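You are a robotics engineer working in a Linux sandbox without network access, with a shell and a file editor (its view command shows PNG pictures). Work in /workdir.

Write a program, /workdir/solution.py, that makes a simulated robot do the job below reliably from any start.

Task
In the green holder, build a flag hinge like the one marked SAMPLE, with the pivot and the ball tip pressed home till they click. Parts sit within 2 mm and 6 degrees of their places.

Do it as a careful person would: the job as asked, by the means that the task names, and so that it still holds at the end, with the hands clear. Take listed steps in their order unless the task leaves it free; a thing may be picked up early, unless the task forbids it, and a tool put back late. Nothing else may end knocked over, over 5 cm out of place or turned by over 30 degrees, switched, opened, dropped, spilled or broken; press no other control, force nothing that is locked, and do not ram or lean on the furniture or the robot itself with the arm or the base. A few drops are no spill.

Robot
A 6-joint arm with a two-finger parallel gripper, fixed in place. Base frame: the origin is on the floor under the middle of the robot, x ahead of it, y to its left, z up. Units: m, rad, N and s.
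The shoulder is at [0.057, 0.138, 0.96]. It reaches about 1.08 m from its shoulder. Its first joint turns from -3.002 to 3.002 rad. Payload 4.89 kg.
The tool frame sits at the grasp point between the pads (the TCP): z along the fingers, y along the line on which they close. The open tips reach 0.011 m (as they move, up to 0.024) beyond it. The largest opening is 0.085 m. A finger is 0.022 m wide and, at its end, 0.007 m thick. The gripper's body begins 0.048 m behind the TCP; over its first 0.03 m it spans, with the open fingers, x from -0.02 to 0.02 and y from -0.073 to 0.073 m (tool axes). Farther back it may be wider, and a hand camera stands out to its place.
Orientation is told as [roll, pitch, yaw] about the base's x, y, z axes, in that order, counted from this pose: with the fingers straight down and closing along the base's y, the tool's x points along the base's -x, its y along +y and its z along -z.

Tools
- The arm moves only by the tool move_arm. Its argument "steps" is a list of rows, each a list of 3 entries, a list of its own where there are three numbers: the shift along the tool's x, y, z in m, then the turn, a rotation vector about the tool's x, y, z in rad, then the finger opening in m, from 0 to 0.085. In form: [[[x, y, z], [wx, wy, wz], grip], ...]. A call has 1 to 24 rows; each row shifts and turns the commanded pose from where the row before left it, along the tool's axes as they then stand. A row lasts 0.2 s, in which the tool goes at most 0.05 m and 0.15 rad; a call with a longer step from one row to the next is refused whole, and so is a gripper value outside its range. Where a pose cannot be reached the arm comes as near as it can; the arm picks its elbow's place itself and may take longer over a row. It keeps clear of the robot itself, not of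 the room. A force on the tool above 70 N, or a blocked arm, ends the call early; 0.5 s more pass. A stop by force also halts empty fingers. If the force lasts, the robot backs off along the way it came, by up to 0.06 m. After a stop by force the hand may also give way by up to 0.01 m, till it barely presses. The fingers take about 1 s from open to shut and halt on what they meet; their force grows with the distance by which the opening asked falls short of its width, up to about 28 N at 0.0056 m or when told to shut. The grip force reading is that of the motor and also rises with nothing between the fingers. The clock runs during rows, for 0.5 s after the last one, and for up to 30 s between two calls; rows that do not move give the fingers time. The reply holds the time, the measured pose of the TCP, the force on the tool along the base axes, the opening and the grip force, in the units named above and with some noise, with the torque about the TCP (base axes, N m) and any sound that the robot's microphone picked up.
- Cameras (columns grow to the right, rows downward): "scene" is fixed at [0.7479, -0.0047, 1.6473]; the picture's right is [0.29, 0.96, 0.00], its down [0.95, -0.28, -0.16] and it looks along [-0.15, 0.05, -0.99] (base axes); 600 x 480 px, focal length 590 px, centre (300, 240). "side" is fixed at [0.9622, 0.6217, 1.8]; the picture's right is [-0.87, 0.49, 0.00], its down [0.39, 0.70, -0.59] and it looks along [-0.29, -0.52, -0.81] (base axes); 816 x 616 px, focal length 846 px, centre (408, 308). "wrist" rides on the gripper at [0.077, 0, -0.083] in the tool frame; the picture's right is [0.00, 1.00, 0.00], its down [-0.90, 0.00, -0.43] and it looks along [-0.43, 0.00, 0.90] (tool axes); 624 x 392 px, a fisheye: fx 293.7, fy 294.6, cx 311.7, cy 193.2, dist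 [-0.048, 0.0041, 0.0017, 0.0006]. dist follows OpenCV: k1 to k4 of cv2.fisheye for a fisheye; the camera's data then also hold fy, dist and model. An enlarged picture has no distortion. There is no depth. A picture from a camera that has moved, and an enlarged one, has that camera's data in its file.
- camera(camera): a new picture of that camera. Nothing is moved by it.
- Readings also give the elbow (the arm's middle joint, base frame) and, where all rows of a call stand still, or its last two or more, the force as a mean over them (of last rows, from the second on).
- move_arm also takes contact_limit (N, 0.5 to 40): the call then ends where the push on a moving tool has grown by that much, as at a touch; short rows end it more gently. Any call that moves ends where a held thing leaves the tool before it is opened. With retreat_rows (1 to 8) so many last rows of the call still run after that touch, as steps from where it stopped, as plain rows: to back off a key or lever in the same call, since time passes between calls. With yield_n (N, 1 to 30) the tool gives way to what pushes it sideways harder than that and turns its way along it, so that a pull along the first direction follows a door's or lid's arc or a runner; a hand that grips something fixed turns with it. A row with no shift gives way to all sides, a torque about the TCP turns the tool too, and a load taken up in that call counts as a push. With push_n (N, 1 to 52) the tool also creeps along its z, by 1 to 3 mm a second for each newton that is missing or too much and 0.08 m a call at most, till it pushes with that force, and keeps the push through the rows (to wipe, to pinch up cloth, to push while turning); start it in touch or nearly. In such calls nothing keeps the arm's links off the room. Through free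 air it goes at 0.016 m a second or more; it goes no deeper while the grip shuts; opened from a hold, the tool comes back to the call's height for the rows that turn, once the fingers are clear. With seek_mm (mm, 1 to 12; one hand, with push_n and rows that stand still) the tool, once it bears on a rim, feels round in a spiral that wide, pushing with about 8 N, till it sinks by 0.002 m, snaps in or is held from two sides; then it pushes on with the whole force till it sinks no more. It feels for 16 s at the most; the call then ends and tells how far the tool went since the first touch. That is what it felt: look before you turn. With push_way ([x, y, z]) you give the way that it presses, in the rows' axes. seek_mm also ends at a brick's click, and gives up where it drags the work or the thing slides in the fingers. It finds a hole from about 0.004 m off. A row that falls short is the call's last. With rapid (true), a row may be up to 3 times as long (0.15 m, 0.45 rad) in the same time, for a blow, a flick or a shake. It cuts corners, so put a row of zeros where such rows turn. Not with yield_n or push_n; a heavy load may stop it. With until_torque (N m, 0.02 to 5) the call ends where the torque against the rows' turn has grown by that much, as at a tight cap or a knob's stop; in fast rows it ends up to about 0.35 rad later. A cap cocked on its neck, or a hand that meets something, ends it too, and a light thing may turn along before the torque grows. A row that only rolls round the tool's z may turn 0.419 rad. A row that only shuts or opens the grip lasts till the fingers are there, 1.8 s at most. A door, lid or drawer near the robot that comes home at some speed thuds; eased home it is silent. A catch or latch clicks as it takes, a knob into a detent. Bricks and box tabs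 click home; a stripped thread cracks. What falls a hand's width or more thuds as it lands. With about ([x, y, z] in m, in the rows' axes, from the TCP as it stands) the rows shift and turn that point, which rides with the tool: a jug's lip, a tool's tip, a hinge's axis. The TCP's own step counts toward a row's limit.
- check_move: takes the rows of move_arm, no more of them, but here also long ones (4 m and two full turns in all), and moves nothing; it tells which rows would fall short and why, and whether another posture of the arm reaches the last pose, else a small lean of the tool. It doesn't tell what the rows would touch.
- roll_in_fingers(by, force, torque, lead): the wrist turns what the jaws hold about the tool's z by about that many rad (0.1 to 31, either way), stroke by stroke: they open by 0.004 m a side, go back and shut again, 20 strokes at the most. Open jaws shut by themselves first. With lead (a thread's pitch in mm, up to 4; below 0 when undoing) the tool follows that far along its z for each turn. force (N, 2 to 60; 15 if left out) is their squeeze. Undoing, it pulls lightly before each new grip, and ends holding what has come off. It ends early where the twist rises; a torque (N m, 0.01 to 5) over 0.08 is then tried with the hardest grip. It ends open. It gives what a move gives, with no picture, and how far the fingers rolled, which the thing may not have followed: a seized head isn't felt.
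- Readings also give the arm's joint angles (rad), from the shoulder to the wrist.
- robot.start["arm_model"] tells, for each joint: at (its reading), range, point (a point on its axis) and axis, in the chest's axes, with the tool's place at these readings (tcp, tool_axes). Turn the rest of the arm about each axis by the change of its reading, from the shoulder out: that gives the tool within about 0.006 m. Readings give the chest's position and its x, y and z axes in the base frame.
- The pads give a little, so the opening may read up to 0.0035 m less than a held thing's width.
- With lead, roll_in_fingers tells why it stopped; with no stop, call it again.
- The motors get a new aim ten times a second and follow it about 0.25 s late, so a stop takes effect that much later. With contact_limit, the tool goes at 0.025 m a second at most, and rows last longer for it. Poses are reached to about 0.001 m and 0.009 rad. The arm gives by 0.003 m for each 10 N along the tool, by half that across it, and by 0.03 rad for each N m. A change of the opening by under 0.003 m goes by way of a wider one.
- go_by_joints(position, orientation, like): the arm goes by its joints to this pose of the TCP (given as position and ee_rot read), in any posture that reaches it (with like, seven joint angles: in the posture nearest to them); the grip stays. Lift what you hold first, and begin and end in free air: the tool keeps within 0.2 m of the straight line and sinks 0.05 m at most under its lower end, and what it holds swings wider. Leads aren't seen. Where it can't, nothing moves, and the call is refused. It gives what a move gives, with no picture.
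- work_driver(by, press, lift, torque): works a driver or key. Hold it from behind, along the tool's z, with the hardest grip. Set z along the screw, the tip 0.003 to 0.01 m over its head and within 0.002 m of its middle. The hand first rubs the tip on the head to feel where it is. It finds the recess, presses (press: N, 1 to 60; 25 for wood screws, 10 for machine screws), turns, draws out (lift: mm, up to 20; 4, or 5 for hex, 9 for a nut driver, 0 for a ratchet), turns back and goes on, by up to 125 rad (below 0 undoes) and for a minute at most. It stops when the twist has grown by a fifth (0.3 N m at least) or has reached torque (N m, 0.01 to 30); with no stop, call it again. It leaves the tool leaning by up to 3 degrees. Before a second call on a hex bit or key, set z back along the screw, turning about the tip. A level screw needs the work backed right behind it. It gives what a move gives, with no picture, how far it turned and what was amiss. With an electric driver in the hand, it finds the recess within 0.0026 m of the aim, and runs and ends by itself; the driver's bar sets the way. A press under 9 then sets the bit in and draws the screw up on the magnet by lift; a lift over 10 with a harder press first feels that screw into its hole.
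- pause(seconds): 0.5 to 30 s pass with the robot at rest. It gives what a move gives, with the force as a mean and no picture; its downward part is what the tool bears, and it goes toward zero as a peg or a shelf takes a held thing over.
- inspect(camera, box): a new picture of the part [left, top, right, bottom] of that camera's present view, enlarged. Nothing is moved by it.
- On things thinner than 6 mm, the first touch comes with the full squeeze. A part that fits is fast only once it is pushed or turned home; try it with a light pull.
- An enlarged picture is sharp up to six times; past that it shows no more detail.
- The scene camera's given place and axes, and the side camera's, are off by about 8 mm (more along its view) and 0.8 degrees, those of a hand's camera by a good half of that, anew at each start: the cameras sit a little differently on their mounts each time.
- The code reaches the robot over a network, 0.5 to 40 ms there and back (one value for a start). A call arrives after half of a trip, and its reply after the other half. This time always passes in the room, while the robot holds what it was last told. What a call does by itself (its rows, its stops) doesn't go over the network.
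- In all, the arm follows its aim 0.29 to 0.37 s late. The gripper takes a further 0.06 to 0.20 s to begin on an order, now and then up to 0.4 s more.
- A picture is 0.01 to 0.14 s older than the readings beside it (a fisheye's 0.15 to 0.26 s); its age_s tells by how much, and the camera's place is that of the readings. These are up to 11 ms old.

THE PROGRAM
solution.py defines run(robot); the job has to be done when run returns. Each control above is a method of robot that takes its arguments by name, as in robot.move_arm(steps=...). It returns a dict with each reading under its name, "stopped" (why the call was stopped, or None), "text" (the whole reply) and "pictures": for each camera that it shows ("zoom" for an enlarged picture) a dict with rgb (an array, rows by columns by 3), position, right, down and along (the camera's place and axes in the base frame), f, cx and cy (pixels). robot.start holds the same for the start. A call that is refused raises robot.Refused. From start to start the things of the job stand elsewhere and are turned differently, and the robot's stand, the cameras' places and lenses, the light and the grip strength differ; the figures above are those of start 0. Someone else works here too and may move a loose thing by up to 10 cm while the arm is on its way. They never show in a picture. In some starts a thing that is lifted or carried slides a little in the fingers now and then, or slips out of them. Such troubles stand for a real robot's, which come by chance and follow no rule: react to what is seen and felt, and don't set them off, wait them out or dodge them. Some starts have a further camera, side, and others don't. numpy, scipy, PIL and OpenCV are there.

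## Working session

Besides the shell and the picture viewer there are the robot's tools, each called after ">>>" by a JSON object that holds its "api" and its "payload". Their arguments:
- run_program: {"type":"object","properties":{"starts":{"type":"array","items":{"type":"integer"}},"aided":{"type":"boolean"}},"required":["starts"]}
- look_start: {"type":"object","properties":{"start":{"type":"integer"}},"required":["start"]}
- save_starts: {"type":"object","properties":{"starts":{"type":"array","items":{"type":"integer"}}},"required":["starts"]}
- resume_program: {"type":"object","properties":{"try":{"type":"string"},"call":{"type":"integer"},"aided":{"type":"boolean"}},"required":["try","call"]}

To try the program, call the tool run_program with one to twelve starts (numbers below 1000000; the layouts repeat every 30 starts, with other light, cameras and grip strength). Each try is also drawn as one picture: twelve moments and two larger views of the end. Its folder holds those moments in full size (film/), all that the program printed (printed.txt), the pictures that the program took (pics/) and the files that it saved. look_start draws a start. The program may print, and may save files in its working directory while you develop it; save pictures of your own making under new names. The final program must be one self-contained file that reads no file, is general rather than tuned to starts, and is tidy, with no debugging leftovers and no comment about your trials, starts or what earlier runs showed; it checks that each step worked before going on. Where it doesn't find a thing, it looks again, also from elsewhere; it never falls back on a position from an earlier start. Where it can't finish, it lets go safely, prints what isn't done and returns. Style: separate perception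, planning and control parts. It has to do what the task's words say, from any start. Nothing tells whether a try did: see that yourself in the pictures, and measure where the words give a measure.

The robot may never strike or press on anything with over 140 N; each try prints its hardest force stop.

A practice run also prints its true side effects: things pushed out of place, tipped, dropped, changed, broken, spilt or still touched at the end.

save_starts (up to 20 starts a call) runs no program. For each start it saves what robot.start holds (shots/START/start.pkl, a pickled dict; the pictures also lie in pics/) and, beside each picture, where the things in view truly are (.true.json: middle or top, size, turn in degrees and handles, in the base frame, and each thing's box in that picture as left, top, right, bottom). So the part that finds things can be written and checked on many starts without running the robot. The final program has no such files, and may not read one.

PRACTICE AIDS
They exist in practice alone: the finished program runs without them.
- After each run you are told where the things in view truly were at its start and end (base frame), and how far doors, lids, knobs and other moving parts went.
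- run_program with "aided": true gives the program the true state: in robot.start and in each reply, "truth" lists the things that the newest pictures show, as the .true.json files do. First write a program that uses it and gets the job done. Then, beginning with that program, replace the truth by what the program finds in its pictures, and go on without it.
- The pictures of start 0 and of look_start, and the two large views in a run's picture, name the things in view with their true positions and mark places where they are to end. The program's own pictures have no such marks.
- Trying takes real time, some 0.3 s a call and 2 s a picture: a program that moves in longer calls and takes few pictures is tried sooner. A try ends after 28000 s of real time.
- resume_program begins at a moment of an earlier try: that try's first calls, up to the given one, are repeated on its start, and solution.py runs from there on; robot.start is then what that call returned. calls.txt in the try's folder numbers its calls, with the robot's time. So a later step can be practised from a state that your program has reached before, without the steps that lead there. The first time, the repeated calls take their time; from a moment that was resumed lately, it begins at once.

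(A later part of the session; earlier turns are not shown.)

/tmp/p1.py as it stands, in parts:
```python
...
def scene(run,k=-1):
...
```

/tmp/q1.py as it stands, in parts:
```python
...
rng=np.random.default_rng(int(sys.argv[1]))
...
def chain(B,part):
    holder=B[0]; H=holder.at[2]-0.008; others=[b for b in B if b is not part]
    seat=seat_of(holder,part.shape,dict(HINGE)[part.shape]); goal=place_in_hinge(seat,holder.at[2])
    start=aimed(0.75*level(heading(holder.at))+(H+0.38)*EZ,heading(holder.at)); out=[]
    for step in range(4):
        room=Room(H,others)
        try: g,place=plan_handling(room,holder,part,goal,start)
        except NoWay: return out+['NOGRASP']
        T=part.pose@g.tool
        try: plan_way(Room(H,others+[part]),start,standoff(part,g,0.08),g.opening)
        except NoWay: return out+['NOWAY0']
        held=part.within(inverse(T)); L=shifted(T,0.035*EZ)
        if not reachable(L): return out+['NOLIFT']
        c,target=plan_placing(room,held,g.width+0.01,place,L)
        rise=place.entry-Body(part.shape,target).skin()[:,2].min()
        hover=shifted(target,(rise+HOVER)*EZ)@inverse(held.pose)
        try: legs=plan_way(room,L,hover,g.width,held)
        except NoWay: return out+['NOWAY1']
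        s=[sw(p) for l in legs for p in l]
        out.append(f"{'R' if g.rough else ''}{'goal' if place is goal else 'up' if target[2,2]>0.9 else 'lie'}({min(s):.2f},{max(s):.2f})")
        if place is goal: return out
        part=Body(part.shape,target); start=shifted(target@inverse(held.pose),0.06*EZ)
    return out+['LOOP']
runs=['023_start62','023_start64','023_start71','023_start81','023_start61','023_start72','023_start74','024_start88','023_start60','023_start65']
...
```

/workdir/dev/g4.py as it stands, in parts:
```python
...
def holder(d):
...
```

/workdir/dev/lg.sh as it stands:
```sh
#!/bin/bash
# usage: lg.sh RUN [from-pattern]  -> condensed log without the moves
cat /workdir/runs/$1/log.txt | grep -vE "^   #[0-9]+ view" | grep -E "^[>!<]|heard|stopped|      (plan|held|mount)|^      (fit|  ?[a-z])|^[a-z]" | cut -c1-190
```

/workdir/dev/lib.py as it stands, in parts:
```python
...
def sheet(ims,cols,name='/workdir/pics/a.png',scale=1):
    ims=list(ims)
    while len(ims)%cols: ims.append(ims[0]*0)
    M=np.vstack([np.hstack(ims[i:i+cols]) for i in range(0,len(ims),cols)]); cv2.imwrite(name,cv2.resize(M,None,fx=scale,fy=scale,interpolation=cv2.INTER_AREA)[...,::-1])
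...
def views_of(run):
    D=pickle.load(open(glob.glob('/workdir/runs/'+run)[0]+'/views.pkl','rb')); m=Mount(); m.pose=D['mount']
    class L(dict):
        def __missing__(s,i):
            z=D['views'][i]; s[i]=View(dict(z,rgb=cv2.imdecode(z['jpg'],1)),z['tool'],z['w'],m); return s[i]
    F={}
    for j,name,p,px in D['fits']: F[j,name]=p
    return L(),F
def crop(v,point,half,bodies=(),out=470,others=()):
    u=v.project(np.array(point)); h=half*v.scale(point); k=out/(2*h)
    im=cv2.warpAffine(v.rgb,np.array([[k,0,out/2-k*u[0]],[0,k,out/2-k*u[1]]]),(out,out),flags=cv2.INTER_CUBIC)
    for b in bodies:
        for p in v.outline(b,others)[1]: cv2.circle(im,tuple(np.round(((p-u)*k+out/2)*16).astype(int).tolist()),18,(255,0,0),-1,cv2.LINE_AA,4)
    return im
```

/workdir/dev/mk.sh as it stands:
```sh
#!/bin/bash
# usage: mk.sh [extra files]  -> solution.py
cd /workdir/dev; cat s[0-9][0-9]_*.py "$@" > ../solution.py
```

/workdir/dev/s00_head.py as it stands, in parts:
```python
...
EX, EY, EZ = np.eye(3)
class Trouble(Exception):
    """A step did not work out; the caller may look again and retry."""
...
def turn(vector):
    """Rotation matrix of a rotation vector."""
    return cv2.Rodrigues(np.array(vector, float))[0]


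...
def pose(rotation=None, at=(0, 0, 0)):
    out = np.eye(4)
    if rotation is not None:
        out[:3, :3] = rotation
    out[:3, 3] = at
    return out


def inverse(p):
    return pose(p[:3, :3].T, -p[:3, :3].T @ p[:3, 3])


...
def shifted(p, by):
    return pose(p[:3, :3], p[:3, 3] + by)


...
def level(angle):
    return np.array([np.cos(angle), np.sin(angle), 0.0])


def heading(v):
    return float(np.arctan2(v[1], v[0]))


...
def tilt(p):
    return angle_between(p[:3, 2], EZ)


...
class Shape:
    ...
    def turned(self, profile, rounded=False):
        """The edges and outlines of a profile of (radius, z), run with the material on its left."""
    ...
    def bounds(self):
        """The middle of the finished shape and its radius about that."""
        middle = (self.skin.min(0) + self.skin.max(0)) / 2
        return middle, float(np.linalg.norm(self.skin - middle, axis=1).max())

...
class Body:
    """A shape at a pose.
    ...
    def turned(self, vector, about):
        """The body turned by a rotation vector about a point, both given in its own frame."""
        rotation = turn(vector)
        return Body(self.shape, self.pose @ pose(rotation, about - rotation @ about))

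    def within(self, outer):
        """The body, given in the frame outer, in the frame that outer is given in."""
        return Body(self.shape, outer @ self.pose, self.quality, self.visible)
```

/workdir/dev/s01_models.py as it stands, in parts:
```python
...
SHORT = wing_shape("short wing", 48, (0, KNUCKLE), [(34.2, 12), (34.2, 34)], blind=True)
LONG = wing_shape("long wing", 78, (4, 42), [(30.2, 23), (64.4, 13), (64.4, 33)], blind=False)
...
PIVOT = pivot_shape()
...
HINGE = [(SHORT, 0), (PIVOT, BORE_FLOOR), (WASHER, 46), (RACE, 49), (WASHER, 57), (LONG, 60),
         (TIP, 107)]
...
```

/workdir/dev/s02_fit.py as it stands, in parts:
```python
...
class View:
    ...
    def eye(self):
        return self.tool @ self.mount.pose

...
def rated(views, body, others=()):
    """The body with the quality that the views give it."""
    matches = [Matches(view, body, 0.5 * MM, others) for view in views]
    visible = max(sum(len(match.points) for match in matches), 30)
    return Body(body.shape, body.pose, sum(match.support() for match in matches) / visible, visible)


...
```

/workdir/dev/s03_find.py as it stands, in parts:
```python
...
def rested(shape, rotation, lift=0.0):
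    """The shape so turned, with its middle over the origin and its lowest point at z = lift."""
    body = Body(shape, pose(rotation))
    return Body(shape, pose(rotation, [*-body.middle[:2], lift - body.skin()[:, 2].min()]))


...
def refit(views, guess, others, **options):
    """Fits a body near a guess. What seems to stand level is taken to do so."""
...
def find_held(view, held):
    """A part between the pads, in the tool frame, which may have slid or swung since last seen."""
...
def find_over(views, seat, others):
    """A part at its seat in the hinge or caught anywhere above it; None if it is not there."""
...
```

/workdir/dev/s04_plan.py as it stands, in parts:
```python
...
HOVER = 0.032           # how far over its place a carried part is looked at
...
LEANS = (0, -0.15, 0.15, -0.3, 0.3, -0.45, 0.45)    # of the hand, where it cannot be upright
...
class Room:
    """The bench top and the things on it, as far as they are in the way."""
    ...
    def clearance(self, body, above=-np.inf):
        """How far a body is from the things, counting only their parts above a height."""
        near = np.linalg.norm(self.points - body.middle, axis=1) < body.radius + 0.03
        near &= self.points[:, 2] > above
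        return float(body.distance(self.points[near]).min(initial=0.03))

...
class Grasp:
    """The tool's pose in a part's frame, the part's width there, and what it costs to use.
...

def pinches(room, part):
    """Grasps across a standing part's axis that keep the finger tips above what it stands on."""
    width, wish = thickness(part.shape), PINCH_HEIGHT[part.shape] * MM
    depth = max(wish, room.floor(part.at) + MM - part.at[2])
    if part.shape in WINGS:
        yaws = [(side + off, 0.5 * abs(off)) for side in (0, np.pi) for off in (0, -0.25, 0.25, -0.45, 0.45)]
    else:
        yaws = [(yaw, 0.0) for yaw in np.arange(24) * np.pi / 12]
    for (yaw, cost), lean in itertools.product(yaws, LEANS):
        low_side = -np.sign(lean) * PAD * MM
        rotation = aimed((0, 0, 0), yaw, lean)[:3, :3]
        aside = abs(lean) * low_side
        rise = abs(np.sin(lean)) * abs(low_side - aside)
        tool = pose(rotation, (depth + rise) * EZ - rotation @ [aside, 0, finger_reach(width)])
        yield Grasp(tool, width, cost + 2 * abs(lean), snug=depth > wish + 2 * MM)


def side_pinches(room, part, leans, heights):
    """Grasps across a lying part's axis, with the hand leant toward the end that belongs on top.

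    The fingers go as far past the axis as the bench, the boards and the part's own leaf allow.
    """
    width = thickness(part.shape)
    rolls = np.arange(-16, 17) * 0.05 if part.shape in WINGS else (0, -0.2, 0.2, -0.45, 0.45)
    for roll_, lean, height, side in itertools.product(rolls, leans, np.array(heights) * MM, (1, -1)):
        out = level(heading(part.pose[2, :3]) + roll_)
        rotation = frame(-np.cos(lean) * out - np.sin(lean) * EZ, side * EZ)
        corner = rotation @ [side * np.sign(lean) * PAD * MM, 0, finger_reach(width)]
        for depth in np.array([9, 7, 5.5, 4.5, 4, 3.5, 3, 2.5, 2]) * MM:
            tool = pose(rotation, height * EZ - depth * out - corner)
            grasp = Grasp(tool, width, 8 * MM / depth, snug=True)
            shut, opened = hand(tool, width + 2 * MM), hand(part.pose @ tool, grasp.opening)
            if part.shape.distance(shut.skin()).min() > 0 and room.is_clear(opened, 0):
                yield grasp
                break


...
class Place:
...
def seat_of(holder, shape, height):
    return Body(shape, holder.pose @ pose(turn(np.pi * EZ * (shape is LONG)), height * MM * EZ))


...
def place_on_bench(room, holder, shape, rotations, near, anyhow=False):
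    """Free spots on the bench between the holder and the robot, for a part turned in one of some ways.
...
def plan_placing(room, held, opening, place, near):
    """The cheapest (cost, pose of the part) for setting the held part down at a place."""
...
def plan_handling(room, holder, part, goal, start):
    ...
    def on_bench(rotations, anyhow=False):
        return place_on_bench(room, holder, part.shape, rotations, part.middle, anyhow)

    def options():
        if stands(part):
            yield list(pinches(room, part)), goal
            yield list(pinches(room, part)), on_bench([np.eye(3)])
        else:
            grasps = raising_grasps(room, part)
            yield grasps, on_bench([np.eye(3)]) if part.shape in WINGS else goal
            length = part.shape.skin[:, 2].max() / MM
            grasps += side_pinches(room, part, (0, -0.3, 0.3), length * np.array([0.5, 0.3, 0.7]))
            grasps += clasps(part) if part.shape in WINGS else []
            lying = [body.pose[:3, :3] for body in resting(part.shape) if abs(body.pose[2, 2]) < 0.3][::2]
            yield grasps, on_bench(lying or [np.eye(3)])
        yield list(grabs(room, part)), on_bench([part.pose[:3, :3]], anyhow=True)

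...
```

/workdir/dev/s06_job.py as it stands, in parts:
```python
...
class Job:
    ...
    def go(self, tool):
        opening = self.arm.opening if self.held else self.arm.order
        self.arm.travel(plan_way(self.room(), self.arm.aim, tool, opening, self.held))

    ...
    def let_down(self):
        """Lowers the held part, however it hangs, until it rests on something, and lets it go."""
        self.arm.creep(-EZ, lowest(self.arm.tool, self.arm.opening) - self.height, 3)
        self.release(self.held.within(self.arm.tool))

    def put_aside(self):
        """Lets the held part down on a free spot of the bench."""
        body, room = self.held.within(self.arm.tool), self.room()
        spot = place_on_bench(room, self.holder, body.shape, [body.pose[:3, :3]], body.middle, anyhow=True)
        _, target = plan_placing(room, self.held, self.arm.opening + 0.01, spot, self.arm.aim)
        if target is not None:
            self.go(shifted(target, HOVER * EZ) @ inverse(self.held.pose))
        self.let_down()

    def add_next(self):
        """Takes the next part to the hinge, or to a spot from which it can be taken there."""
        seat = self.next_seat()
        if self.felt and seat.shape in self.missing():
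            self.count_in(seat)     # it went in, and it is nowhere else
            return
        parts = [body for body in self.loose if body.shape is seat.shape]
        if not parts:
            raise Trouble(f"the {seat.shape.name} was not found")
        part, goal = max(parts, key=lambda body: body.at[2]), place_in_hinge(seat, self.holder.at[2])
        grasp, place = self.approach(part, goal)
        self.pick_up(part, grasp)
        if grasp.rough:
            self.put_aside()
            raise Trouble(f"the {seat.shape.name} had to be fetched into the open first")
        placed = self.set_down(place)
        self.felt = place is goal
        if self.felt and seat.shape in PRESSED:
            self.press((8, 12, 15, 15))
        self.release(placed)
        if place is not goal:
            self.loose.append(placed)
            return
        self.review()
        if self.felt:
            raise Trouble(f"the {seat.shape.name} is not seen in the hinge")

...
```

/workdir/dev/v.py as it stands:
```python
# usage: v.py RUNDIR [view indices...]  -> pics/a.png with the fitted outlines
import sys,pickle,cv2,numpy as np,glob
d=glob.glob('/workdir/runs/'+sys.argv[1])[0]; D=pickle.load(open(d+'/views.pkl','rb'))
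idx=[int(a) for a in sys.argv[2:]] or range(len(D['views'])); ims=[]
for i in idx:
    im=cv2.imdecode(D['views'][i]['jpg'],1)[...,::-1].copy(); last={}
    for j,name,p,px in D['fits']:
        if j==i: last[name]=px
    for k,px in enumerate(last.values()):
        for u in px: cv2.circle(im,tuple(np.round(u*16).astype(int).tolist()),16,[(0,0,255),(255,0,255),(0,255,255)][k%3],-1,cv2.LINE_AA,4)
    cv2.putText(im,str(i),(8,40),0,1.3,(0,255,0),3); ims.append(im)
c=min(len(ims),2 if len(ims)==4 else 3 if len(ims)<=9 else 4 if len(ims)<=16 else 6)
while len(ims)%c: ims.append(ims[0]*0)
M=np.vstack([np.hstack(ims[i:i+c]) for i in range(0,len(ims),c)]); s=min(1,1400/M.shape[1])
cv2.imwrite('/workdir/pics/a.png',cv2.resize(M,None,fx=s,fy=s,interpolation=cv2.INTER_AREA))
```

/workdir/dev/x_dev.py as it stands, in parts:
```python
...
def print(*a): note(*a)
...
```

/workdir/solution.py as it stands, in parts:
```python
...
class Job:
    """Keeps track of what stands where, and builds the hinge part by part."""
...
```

```bash
cat > /tmp/h2.py <<'E'
exec(open('/tmp/p1.py').read().split("if __name__")[0])
def twist(a,b): return round(np.degrees(np.arctan2(np.cross(a.pose[:3,0],b.pose[:3,0])@a.pose[:3,2],a.pose[:3,0]@b.pose[:3,0])),1)
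for rn,vs in (('016_start1',(72,73)),('016_start5',(61,62))):
    V,F=views_of(rn); holder=scene(rn,0)[0]; seat=seat_of(holder,LONG,60)
    others=[holder]+[seat_of(holder,*h) for h in HINGE if h[0] is not LONG]
    s=find_over([V[i] for i in vs],seat,others); print(rn,twist(seat,s),round(s.quality,2))
    for a in (0.2,0.4,-0.3): 
        st=seat.turned(a*EZ,np.zeros(3)); s=find_over([V[i] for i in vs],st,others); print('  from',a,twist(seat,s),round(s.quality,2))
for rn,vs in (('015_start3',(16,17)),('022_start38',(17,18)),('027_start121',(30,32))):
    V,F=views_of(rn)
    for i in vs:
        held=Body(SHORT,inverse(V[i].tool)@F[i,'short wing']); x=held.pose[:3,0]
        out=[]
        for a in (-0.4,-0.2,0,0.2,0.4):
            s=find_held(V[i],held.turned(a*EZ,np.zeros(3))); out.append(None if s is None else (round(np.degrees(heading(s.pose[:3,0]*[np.sign(x[0]),1,1]))),round(s.quality,2)))
        print(rn,i,round(np.degrees(heading(x*[np.sign(x[0]),1,1]))),out,flush=True)
E
cd /tmp; python h2.py; cd /workdir; python dev/v.py 022_start38 17 18 19
```

```text
016_start1 15.3 0.76
  from 0.2 15.3 0.76
  from 0.4 15.3 0.76
  from -0.3 15.3 0.76
016_start5 15.7 0.85
  from 0.2 15.7 0.84
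  from 0.4 15.7 0.84
  from -0.3 15.7 0.85
015_start3 16 -22 [(-45, 0.84), (-34, 0.81), (-24, 0.75), (2, 0.74), (2, 0.73)]
015_start3 17 -35 [(-57, 0.79), (-45, 0.82), (-34, 0.82), (-1, 0.77), (-13, 0.63)]
022_start38 17 41 [(18, 0.72), (31, 0.77), (40, 0.83), (50, 0.76), (64, 0.75)]
022_start38 18 1 [(1, 0.87), (1, 0.87), (1, 0.87), (1, 0.87), (1, 0.87)]
027_start121 30 2 [(2, 0.85), (2, 0.85), (2, 0.85), (2, 0.85), (2, 0.85)]
027_start121 32 2 [(2, 0.76), (2, 0.76), (2, 0.77), (2, 0.76), (2, 0.76)]
```

```bash
cd /workdir/dev; grep -n -A5 "def turned(self, \(rot\|turn\|vec\|by\)" s00_head.py | tail -8; python - <<'E'
s=open('s04_plan.py').read()
s=s.replace('''def pinches(room, part):''','''def pinches(room, part, leans=LEANS):''')
s=s.replace("itertools.product(yaws, LEANS):","itertools.product(yaws, leans):")
s=s.replace('''def side_pinches(''','''def laying_pinches(room, part):
    """Slanted grasps on a part that stands on its head, with which the hand can lay it down."""
    righted = part.turned(np.pi * EX, part.shape.bounds[0])
    for grasp in pinches(room, righted, (-0.78, 0.78, -0.55, 0.55)):
        yield Grasp(inverse(part.pose) @ righted.pose @ grasp.tool, grasp.width, grasp.cost, rough=True)


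def side_pinches(''')
s=s.replace('''            yield list(pinches(room, part)), on_bench([np.eye(3)])
        else:
''','''            yield list(pinches(room, part)), on_bench([np.eye(3)])
        elif tilt(part.pose) > np.pi - 0.6:
            yield list(laying_pinches(room, part)), on_bench([turn(-np.pi / 2 * EY)], anyhow=True)
        else:
''')
open('s04_plan.py','w').write(s)
s=open('s06_job.py').read()
a=s.index("    def put_aside(self):"); b=s.index("    def add_next(self):")
s=s[:a]+'''    def put_aside(self, spot=None):
        """Lets the held part down on a free spot of the bench; turned as it is, if no spot is given."""
        body, room = self.held.within(self.arm.tool), self.room()
        spot = spot or place_on_bench(room, self.holder, body.shape, [body.pose[:3, :3]], body.middle, True)
        _, target = plan_placing(room, self.held, self.arm.opening + 0.01, spot, self.arm.aim)
        if target is not None:
            self.go(shifted(target, HOVER * EZ) @ inverse(self.held.pose))
        self.let_down()

'''+s[b:]
s=s.replace('''            self.put_aside()
            raise Trouble(f"the {seat.shape.name} had to be fetched into the open first")''','''            self.put_aside(place)
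            raise Trouble(f"the {seat.shape.name} had to be laid in the open first")''')
open('s06_job.py','w').write(s)
E
grep -n -A3 "^def tilt" s00_head.py; cat > /tmp/q4.py <<'E'
import sys
seed=sys.argv[1]; sys.argv=['',seed,'0']
exec(open('/tmp/q1.py').read())
for n in range(14):
    rn=runs[rng.integers(len(runs))]; B=scene(rn,0); holder=B[0]; H=holder.at[2]-0.008; shape=SHORT if n<12 else PIVOT
    B=[b for b in B if b.shape is not shape]
    while True:
        at=holder.at+holder.pose[:3,0]*rng.uniform(-.3,.3)-level(heading(holder.at))*rng.uniform(-0.05,0.17); at[2]=H
        p=Body(shape,pose(turn(rng.uniform(0,7)*EZ),at)@rested(shape,turn(np.pi*EX)).pose)
        if Room(H,B).clearance(p)>0.01: break
    t=time.time(); print(rn,shape.name,np.round(at[:2],2),round(np.degrees(heading(p.pose[:3,0]))),chain(B+[p],p),round(time.time()-t),flush=True)
E
sed -i "s/        if place is goal: return out/        if place is goal or g.rough: return out+[round(target[2,2],1),round(target[2,0],1)]/" /tmp/q1.py; cd /tmp; export OMP_NUM_THREADS=1; (timeout 500 python q4.py 2 > q_b.txt 2>&1 &); timeout 500 python q4.py 1 | sed 's/np.float64//g'; sleep 15; sed 's/np.float64//g' q_b.txt
```

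```text
285:    def turned(self, vector, about):
286-        """The body turned by a rotation vector about a point, both given in its own frame."""
287-        rotation = turn(vector)
288-        return Body(self.shape, self.pose @ pose(rotation, about - rotation @ about))
289-
290-    def within(self, outer):
89:def tilt(p):
90-    return angle_between(p[:3, 2], EZ)
91-
92-
023_start61 short wing [ 0.93 -0.23] 20 ['Rlie(0.00,0.00)', (-1.0), (0.0)] 19
023_start72 short wing [0.57 0.51] -28 ['Rlie(-0.58,0.39)', (0.0), (1.0)] 7
023_start71 short wing [ 0.7  -0.34] -69 ['Rlie(-0.78,0.20)', (0.0), (1.0)] 5
023_start61 short wing [ 0.79 -0.04] -114 ['Rlie(0.51,0.55)', (0.0), (1.0)] 6
024_start88 short wing [0.79 0.35] -176 ['Rlie(-0.08,0.83)', (0.0), (1.0)] 5
023_start65 short wing [0.8  0.03] -58 ['Rlie(-0.58,0.33)', (0.0), (1.0)] 7
023_start62 short wing [0.73 0.17] 77 ['Rlie(-0.43,0.81)', (0.0), (1.0)] 6
023_start64 short wing [0.67 0.2 ] -15 ['Rlie(-0.60,0.02)', (0.0), (1.0)] 5
023_start60 short wing [0.86 0.22] -104 ['Rlie(-0.71,0.51)', (0.0), (1.0)] 5
023_start60 short wing [ 0.7  -0.11] 60 ['Rlie(-0.50,0.84)', (0.0), (1.0)] 5
023_start62 short wing [0.76 0.27] 9 ['Rlie(-0.77,0.10)', (0.0), (1.0)] 3
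023_start61 short wing [ 0.77 -0.17] -95 ['Rlie(-0.70,0.47)', (0.0), (1.0)] 5
023_start71 pivot [0.73 0.21] 66 ['NOWAY1'] 9
023_start71 pivot [0.84 0.01] -83 ['NOWAY1'] 7
023_start60 short wing [0.85 0.35] -96 ['Rlie(-0.73,0.47)', (0.0), (1.0)] 3
023_start71 short wing [ 0.76 -0.34] 157 ['Rlie(0.18,0.66)', (0.0), (1.0)] 2
023_start62 short wing [ 0.84 -0.18] 11 ['Rlie(-0.38,0.86)', (0.0), (1.0)] 3
023_start64 short wing [ 0.71 -0.04] 43 ['Rlie(-0.36,0.85)', (0.0), (1.0)] 6
023_start61 short wing [0.83 0.02] -14 ['Rlie(0.27,0.85)', (0.0), (1.0)] 3
023_start64 short wing [ 0.66 -0.02] -114 ['Rlie(-0.47,0.49)', (0.0), (1.0)] 3
023_start62 short wing [0.76 0.26] -177 ['Rlie(-0.02,0.58)', (0.0), (1.0)] 1
023_start60 short wing [ 0.73 -0.17] 154 ['Rlie(0.05,0.61)', (0.0), (1.0)] 2
023_start74 short wing [ 0.82 -0.05] -158 ['Rlie(-0.76,0.22)', (0.0), (1.0)] 6
023_start65 short wing [ 0.75 -0.23] -130 ['Rlie(0.53,0.61)', (0.0), (1.0)] 4
023_start60 short wing [0.7  0.06] 91 ['Rlie(-0.52,0.73)', (0.0), (1.0)] 9
023_start74 short wing [ 0.84 -0.17] 17 ['Rlie(-0.41,0.86)', (0.0), (1.0)] 3
024_start88 pivot [ 0.74 -0.18] 5 ['NOWAY1'] 9
023_start71 pivot [0.91 0.05] -28 ['NOWAY1'] 11
```

```bash
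cd /workdir/dev; sed -i 's/        elif tilt(part.pose) > np.pi - 0.6:/        elif part.shape is SHORT and tilt(part.pose) > np.pi - 0.6:/; s/Slanted grasps on a part that stands on its head/Slanted grasps on a wing that stands on its head/' s04_plan.py
cat > x_flip.py <<'E'

# dev test: stands a lying short wing on its head first
_FL = [1]
_rw = right_way_round
def right_way_round(views, body, others):
    b = _rw(views, body, others)
    if _FL[0] and b.shape is SHORT:
        c = b.turned(np.pi * EX, b.shape.bounds[0]); c.quality, c.visible = b.quality, b.visible
        return c
    return b
_mh = Job.measure_held
def _mh2(s):
    if not _FL[0]: _mh(s)
Job.measure_held = _mh2
_rl = Job.release
def _rl2(s, body):
    _rl(s, body)
    if _FL[0] and tilt(body.pose) < 0.2:
        _FL[0] = 0; s.taken = False
        raise Trouble("flipped for a test")
Job.release = _rl2
E
./mk.sh x_dev.py x_flip.py; python -m py_compile ../solution.py
```

```text
(no output)
```

>>> {"api": "run_program", "payload": {"starts": [152,154]}}

```text
start 152: the program ran to its end; ended at 1177 s after 323 calls; force stops 0; side effects: none; picture: runs/028_start152/film.png
truly, at the start (base frame, m): short hinge wing middle [0.654, -0.136, 0.757], turned 91.0 degrees; brass washer middle [0.752, 0.095, 0.771], turned -126.0 degrees; black ball race middle [0.725, 0.057, 0.774], turned -126.0 degrees; brass washer middle [0.698, 0.02, 0.771], turned -126.0 degrees; long hinge wing middle [0.783, -0.311, 0.772], turned 45.0 degrees; stepped pivot middle [0.785, 0.057, 0.812], turned -126.0 degrees; ball tip middle [0.747, 0.004, 0.775], turned -126.0 degrees; parts board middle [0.742, 0.044, 0.772], turned -126.0 degrees
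truly, at the end (base frame, m): short hinge wing middle [0.719, 0.225, 0.757], turned 121.0 degrees; brass washer middle [0.785, 0.204, 0.771], turned -108.0 degrees; black ball race middle [0.769, 0.162, 0.774], turned -110.0 degrees; brass washer middle [0.759, 0.116, 0.771], turned -107.0 degrees; long hinge wing middle [0.783, -0.311, 0.772], turned 45.0 degrees; stepped pivot middle [0.827, 0.179, 0.812], turned -119.0 degrees; ball tip middle [0.818, 0.15, 0.77], turned 173.0 degrees; parts board middle [0.791, 0.154, 0.772], turned -108.0 degrees
truly, parts that move: press ram slides from 0 (shut) to 86 (open) mm: -0 at the start, -0 to -0 on the way, -0 at the end; hinge's free leaf turns from 178 (shut) to 0 (open) degrees: -0 at the start, -0 to -0 on the way, -0 at the end
Not done: fitting the short wing, pivot, washer, ball race, washer, long wing, ball tip.

start 154: the program ran to its end; ended at 1001 s after 259 calls; force stops 0; side effects: none; picture: runs/028_start154/film.png
truly, at the start (base frame, m): short hinge wing middle [0.638, -0.283, 0.757], turned 84.0 degrees; brass washer middle [0.78, 0.153, 0.771], turned -53.0 degrees; black ball race middle [0.808, 0.116, 0.774], turned -53.0 degrees; brass washer middle [0.835, 0.08, 0.771], turned -53.0 degrees; long hinge wing middle [0.839, -0.279, 0.772], turned 82.0 degrees; stepped pivot middle [0.826, 0.174, 0.812], turned -53.0 degrees; ball tip middle [0.865, 0.122, 0.775], turned -53.0 degrees
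truly, at the end (base frame, m): short hinge wing middle [0.638, -0.283, 0.757], turned 84.0 degrees; brass washer middle [0.78, 0.153, 0.771], turned -53.0 degrees; black ball race middle [0.808, 0.116, 0.774], turned -53.0 degrees; brass washer middle [0.835, 0.08, 0.771], turned -53.0 degrees; long hinge wing middle [0.839, -0.279, 0.772], turned 82.0 degrees; stepped pivot middle [0.826, 0.174, 0.812], turned -53.0 degrees; ball tip middle [0.865, 0.122, 0.775], turned -53.0 degrees; parts board middle [0.715, -0.259, 0.768], turned -90.0 degrees
truly, parts that move: press ram slides from 0 (shut) to 86 (open) mm: -0 at the start, -0 to -0 on the way, -0 at the end; hinge's free leaf turns from 178 (shut) to 0 (open) degrees: -0 at the start, -0 to -0 on the way, -0 at the end
Not done: fitting the short wing, pivot, washer, ball race, washer, long wing, ball tip.
```

```bash
cd /workdir; for r in 152 154; do dev/lg.sh 028_start$r | grep -E "^(!!|> (pick_up|release|put_aside))|plan " | uniq -c | cut -c1-150 | head -24; echo; done; grep "find_again.*short" runs/028_start154/log.txt | head -3 | cut -c1-170
```

```text
      1       plan bench cost 1.78 snug True tool z [-0.26, 0.37, -0.89] y [-0.01, 0.92, 0.39] 5.9s
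      1       plan bench cost 2.29 snug True tool z [0.43, 0.31, -0.85] y [-0.01, 0.94, 0.34] 5.2s
      1 > pick_up short wing [630.7, -155.0, 760.3] ax [1.0, 0.009, 0.001] yaw 90.5 q 0.83
      1 !! the arm was stopped on its way: stopped in row 24: the arm was blocked; the commanded pose is now the measured one
      1       plan bench cost 1.78 snug True tool z [0.34, 0.37, -0.87] y [-0.01, 0.92, 0.39] 5.2s
      1       plan bench cost 2.67 snug True tool z [-0.25, 0.28, -0.93] y [-0.01, 0.96, 0.3] 5.5s
      1 > pick_up short wing [630.8, -155.1, 760.5] ax [1.0, 0.012, -0.0] yaw 90.7 q 0.81
      1 !! no free way for the arm
      1 > put_aside
      1 > release short wing [709.8, 196.2, 760.4] ax [0.861, 0.509, -0.009] yaw 120.7 q 0.81
      1       plan bench cost 2.29 snug True tool z [-0.52, 0.05, -0.85] y [-0.49, 0.8, 0.34] 5.8s
      1       plan bench cost 2.00 snug True tool z [0.21, 0.49, -0.85] y [-0.48, 0.81, 0.34] 2.4s
      1 > pick_up short wing [709.4, 197.0, 760.1] ax [0.86, 0.511, 0.004] yaw 120.7 q 0.72
      1 !! the arm was stopped on its way: stopped in row 12: the arm was blocked (hand on something outside); the commanded pose is now the measured 
      1       plan bench cost 2.29 snug True tool z [-0.45, 0.1, -0.88] y [-0.48, 0.81, 0.34] 5.1s
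      1       plan bench cost 2.29 snug True tool z [0.22, 0.49, -0.85] y [-0.48, 0.81, 0.34] 2.9s
      1 > pick_up short wing [709.4, 197.0, 760.2] ax [0.859, 0.512, 0.001] yaw 120.8 q 0.74
      1 !! the arm was stopped on its way: stopped in row 12: the arm was blocked (hand on something outside); the commanded pose is now the measured 
      1       plan bench cost 2.00 snug True tool z [-0.53, 0.09, -0.84] y [-0.48, 0.79, 0.39] 5.0s
      1       plan bench cost 2.00 snug True tool z [0.04, 0.41, -0.91] y [-0.48, 0.81, 0.34] 2.8s
      1 > pick_up short wing [709.4, 197.0, 760.5] ax [0.859, 0.512, 0.001] yaw 120.8 q 0.71
      1 !! the arm was stopped on its way: stopped in row 11: the arm was blocked (hand on something outside); the commanded pose is now the measured 
      1       plan bench cost 2.29 snug True tool z [-0.45, 0.1, -0.88] y [-0.48, 0.81, 0.34] 4.0s
      1       plan bench cost 2.29 snug True tool z [0.22, 0.49, -0.85] y [-0.48, 0.81, 0.34] 2.7s

      1       plan bench cost 2.00 snug True tool z [-0.4, 0.35, -0.85] y [0.1, 0.93, 0.34] 2.9s
      1       plan bench cost 2.67 snug True tool z [0.37, 0.24, -0.9] y [0.1, 0.95, 0.3] 5.0s
      1 > pick_up short wing [613.5, -299.6, 760.0] ax [0.995, -0.104, 0.0] yaw 84.0 q 0.86
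      1 !! the arm was stopped on its way: stopped in row 18: the arm was blocked; the commanded pose is now the measured one
      1       plan bench cost 2.00 snug True tool z [-0.39, 0.35, -0.85] y [0.09, 0.94, 0.34] 5.2s
      1       plan bench cost 2.29 snug True tool z [0.46, 0.26, -0.85] y [0.1, 0.93, 0.34] 4.7s
      1 > pick_up short wing [613.4, -299.6, 759.9] ax [0.995, -0.104, 0.002] yaw 84.0 q 0.89
      1 !! the arm was stopped on its way: stopped in row 19: the arm was blocked; the commanded pose is now the measured one
      1       plan bench cost 2.00 snug True tool z [-0.38, 0.35, -0.86] y [0.09, 0.94, 0.34] 3.3s
      1       plan bench cost 2.67 snug True tool z [0.36, 0.24, -0.9] y [0.1, 0.95, 0.3] 5.1s
      1 > pick_up short wing [613.5, -299.5, 759.8] ax [0.995, -0.102, -0.001] yaw 84.1 q 0.86
      1 !! the arm was stopped on its way: stopped in row 18: the arm was blocked; the commanded pose is now the measured one
      1       plan bench cost 2.00 snug True tool z [-0.39, 0.35, -0.85] y [0.09, 0.94, 0.34] 5.1s
      1       plan bench cost 2.29 snug True tool z [0.46, 0.26, -0.85] y [0.1, 0.93, 0.34] 3.6s
      1 > pick_up short wing [613.5, -299.5, 759.9] ax [0.995, -0.103, 0.002] yaw 84.1 q 0.91
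      1 !! the arm was stopped on its way: stopped in row 19: the arm was blocked (hand on something outside); the commanded pose is now the measured 
      1       plan bench cost 2.00 snug True tool z [-0.38, 0.35, -0.85] y [0.09, 0.94, 0.34] 4.6s
      1       plan bench cost 2.00 snug True tool z [0.45, 0.26, -0.85] y [0.1, 0.93, 0.34] 3.6s
      1 > pick_up short wing [613.5, -299.6, 759.9] ax [0.995, -0.103, 0.001] yaw 84.1 q 0.87
      1 !! the arm was stopped on its way: stopped in row 19: the arm was blocked; the commanded pose is now the measured one
      1       plan bench cost 2.00 snug True tool z [-0.39, 0.35, -0.85] y [0.09, 0.94, 0.34] 3.9s
      1       plan bench cost 2.29 snug True tool z [0.46, 0.26, -0.85] y [0.1, 0.93, 0.34] 4.1s
      1 > pick_up short wing [613.6, -299.5, 759.9] ax [0.995, -0.104, 0.001] yaw 84.0 q 0.91
      1 !! the arm was stopped on its way: stopped in row 19: the arm was blocked; the commanded pose is now the measured one

      find_again [13]  short wing [659.4, -304.9, 760.2] ax [-0.995, 0.1, 0.022] yaw 84.5 q 0.88 moved [46.2, -5.5, -0.9] 179deg
      find_again [14]  short wing [659.3, -304.7, 760.2] ax [-0.995, 0.101, 0.002] yaw 84.2 q 0.84 moved [46.1, -5.4, -0.9] 180deg
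      find_again [14, 15]  short wing [613.5, -299.6, 760.0] ax [0.995, -0.104, 0.0] yaw 84.0 q 0.65 moved [-45.8, 5.1, -0.2] 180deg
```

```bash
cd /workdir; for r in 152 154; do grep -B9 -A3 -m1 "^!! the arm" runs/028_start$r/log.txt | cut -c1-330; done;  grep -B3 -m1 "^!! the arm.*outside" runs/028_start152/log.txt | cut -c1-400; grep -o "'[a-z ,0-9]*N[^}]*" runs/028_start15[24]/log.txt | sort | uniq -c | sort -rn | head -8 | cut -c1-200
```

```text
      plan bench cost 2.29 snug True tool z [0.43, 0.31, -0.85] y [-0.01, 0.94, 0.34] 5.2s
> stand_off short wing [676.9, -154.9, 760.7] ax [-1.0, -0.01, 0.001] yaw 90.6 q 0.83
   #33 t100.3 [9]  p[618.9, -175.9, 813.0] F[0.14, 0.03, 0.39] w0.045 g0.0  
   #34 view 15 rss 313
      find_again [14, 15]  short wing [630.7, -155.0, 760.3] ax [1.0, 0.009, 0.001] yaw 90.5 q 0.84 moved [-46.2, -0.1, -0.4] 180deg
< approach 18s
> pick_up short wing [630.7, -155.0, 760.3] ax [1.0, 0.009, 0.001] yaw 90.5 q 0.83
   #35 t109.3 [24]  p[587.7, -107.1, 868.7] F[0.2, -0.7, 0.0] w0.0253 g0.1  
   #36 t114.5 [24]  p[559.9, -44.8, 920.5] F[-0.8, 0.3, -0.1] w0.0253 g0.2 stopped in row 24: the arm was blocked; the commanded pose is now the measured one {'the wrist leant on something, up to 35 N': '', 'stopped in row 24': 'the arm was blocked; the commanded pose is now the measured one'}
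!! the arm was stopped on its way: stopped in row 24: the arm was blocked; the commanded pose is now the measured one
Mishap: the arm was stopped on its way: stopped in row 24: the arm was blocked; the commanded pose is now the measured one.
> take_bearings
> clear_hand
      plan bench cost 2.67 snug True tool z [0.37, 0.24, -0.9] y [0.1, 0.95, 0.3] 5.0s
> stand_off short wing [659.3, -304.7, 760.2] ax [-0.995, 0.101, 0.002] yaw 84.2 q 0.86
   #33 t102.6 [16]  p[606.9, -314.9, 813.0] F[0.12, -0.36, -0.49] w0.0452 g0.1  
   #34 view 15 rss 310
      find_again [14, 15]  short wing [613.5, -299.6, 760.0] ax [0.995, -0.104, 0.0] yaw 84.0 q 0.65 moved [-45.8, 5.1, -0.2] 180deg
< approach 14s
> pick_up short wing [613.5, -299.6, 760.0] ax [0.995, -0.104, 0.0] yaw 84.0 q 0.86
   #35 t110.8 [24]  p[590.1, -242.9, 878.4] F[-0.3, -0.2, -0.6] w0.025 g0.1  
   #36 t114.8 [24]  p[579.8, -199.2, 923.9] F[0.2, 0.2, -0.5] w0.025 g0.0 stopped in row 18: the arm was blocked; the commanded pose is now the measured one {'the wrist leant on something, up to 43 N': '', 'stopped in row 18': 'the arm was blocked; the commanded pose is now the measured one'}
!! the arm was stopped on its way: stopped in row 18: the arm was blocked; the commanded pose is now the measured one
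Mishap: the arm was stopped on its way: stopped in row 18: the arm was blocked; the commanded pose is now the measured one.
> take_bearings
> clear_hand
> pick_up short wing [709.4, 197.0, 760.1] ax [0.86, 0.511, 0.004] yaw 120.7 q 0.72
   #93 t311.8 [24]  p[646.0, 221.4, 870.3] F[0.0, 0.7, 0.1] w0.0255 g0.0  
   #94 t315.4 [24]  p[619.4, 231.8, 920.0] F[-1.3, 0.4, -1.0] w0.0255 g0.1 stopped in row 12: the arm was blocked (hand on something outside); the commanded pose is now the measured one {'the wrist leant on something, up to 103 N': '', 'hardest press of base, trunk or arm so far': '102 N', 'stopped in row 12': 'the arm was blocked (hand on something outside); the commanded pose is now the measured
!! the arm was stopped on its way: stopped in row 12: the arm was blocked (hand on something outside); the commanded pose is now the measured one
    123 runs/028_start152/log.txt:'102 N'
     88 runs/028_start154/log.txt:'33 N'
      1 runs/028_start154/log.txt:'the wrist leant on something, up to 9 N': '', 'hardest press of base, trunk or arm so far': '33 N'
      1 runs/028_start154/log.txt:'the wrist leant on something, up to 8 N': '', 'hardest press of base, trunk or arm so far': '33 N'
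      1 runs/028_start154/log.txt:'the wrist leant on something, up to 50 N': '', 'hardest press of base, trunk or arm so far': '33 N', 'stopped in row 19': 'the arm was blocked; the commanded pose is
      1 runs/028_start154/log.txt:'the wrist leant on something, up to 5 N': ''
      1 runs/028_start154/log.txt:'the wrist leant on something, up to 47 N': '', 'hardest press of base, trunk or arm so far': '33 N', 'stopped in row 19': 'the arm was blocked (hand on something out
      1 runs/028_start154/log.txt:'the wrist leant on something, up to 46 N': '', 'hardest press of base, trunk or arm so far': '33 N', 'stopped in row 18': 'the arm was blocked (hand on something out
```

View /workdir/runs/028_start154/film.png

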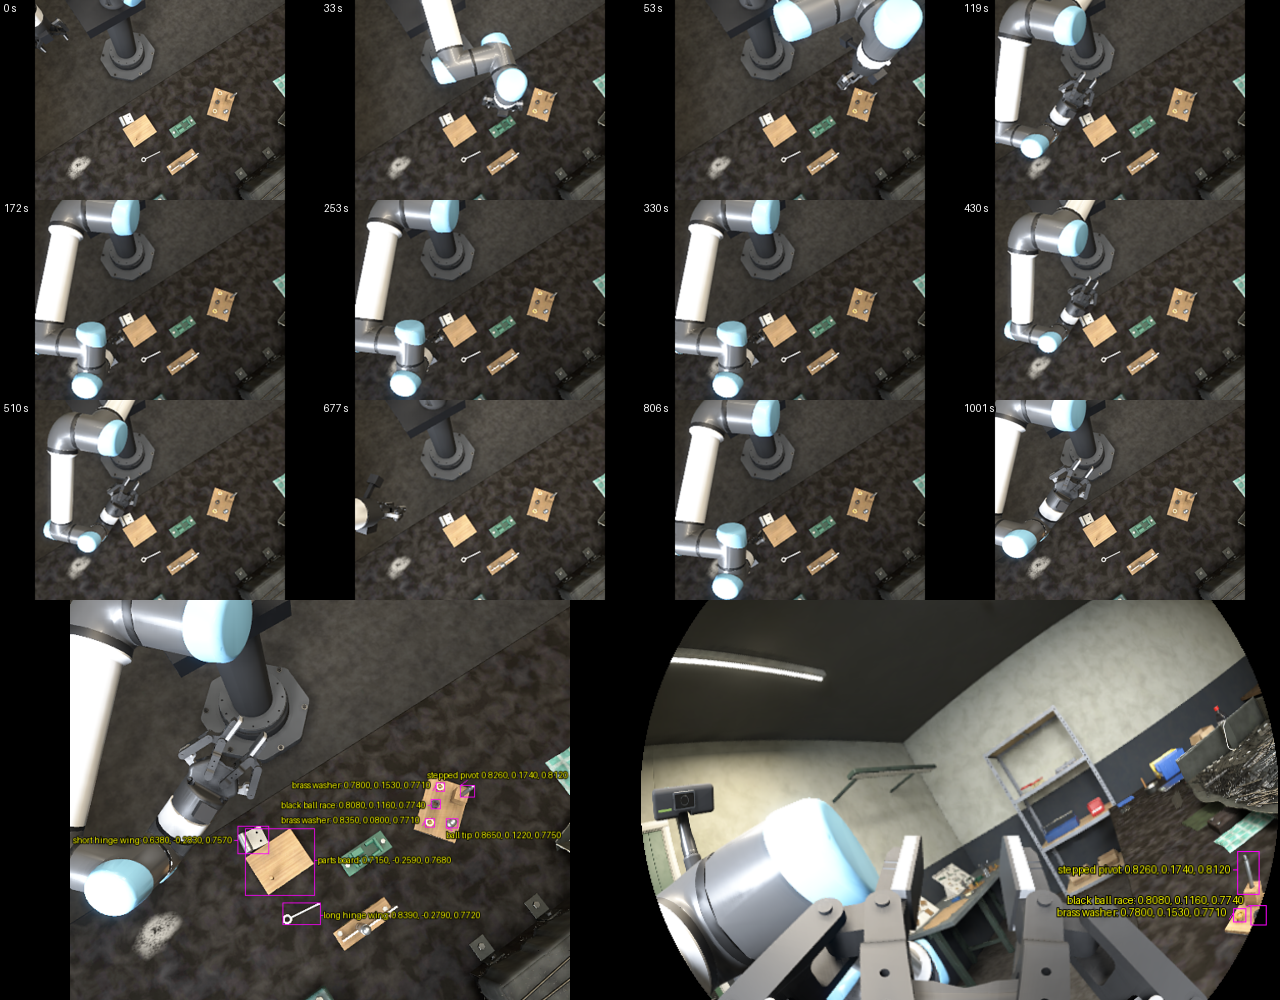

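```bash
cd /workdir; grep -l "leant on" runs/0*/log.txt; cat > /tmp/f1.py <<'E'
exec(open('/tmp/p1.py').read().split("if __name__")[0])
ims=[]
for rn in ('028_start154','028_start152','027_start124','027_start122'):
    V,F=views_of(rn); B=scene(rn,0); others=[b for b in B if b.shape is not SHORT]
    p=Body(SHORT,F[14,'short wing'])
    if p.pose[0,2]>0: p=p.turned(np.pi*EX,SHORT.bounds[0])
    for vs in ([8,9,10,11,12],[13],[14],[15],[14,15]):
        W=[V[i] for i in vs]; a=refit(W,p,others); b=a.turned(np.pi*EX,SHORT.bounds[0]); b=rated(W,b,others)
        print(rn,vs,'mouth to robot',round(a.quality,2),a.visible,round(a.evidence),' away',round(b.quality,2),b.visible,round(b.evidence))
    if rn[:3]=='028':
        ims+=[crop(V[14],p.middle,0.04),crop(V[14],p.middle,0.04,[p],others=others),crop(V[15],p.middle,0.04)]
sheet(ims,3,scale=0.85)
E
python /tmp/f1.py
```

```text
runs/024_start88/log.txt
runs/028_start152/log.txt
runs/028_start154/log.txt
028_start154 [8, 9, 10, 11, 12] mouth to robot 0.86 935 426  away 0.85 883 399
028_start154 [13] mouth to robot 0.9 257 129  away 0.84 289 128
028_start154 [14] mouth to robot 0.92 257 133  away 0.81 305 125
028_start154 [15] mouth to robot 0.9 383 192  away 0.86 319 146
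028_start154 [14, 15] mouth to robot 0.65 640 162  away 0.63 608 143
028_start152 [8, 9, 10, 11, 12] mouth to robot 0.8 770 311  away 0.82 755 319
028_start152 [13] mouth to robot 0.83 270 116  away 0.86 254 116
028_start152 [14] mouth to robot 0.82 270 113  away 0.87 254 119
028_start152 [15] mouth to robot 0.89 385 190  away 0.84 317 141
028_start152 [14, 15] mouth to robot 0.83 655 284  away 0.83 571 244
027_start124 [8, 9, 10, 11, 12] mouth to robot 0.86 930 430  away 0.84 904 397
027_start124 [13] mouth to robot 0.82 380 158  away 0.81 319 130
027_start124 [14] mouth to robot 0.94 380 203  away 0.88 319 154
027_start124 [15] mouth to robot 0.93 379 202  away 0.88 318 153
027_start124 [14, 15] mouth to robot 0.87 759 360  away 0.82 637 268
027_start122 [8, 9, 10, 11, 12] mouth to robot 0.84 761 335  away 0.85 737 332
027_start122 [13] mouth to robot 0.8 383 154  away 0.79 321 124
027_start122 [14] mouth to robot 0.89 383 188  away 0.85 321 144
027_start122 [15] mouth to robot 0.85 385 173  away 0.8 317 126
027_start122 [14, 15] mouth to robot 0.86 768 350  away 0.81 638 263
```

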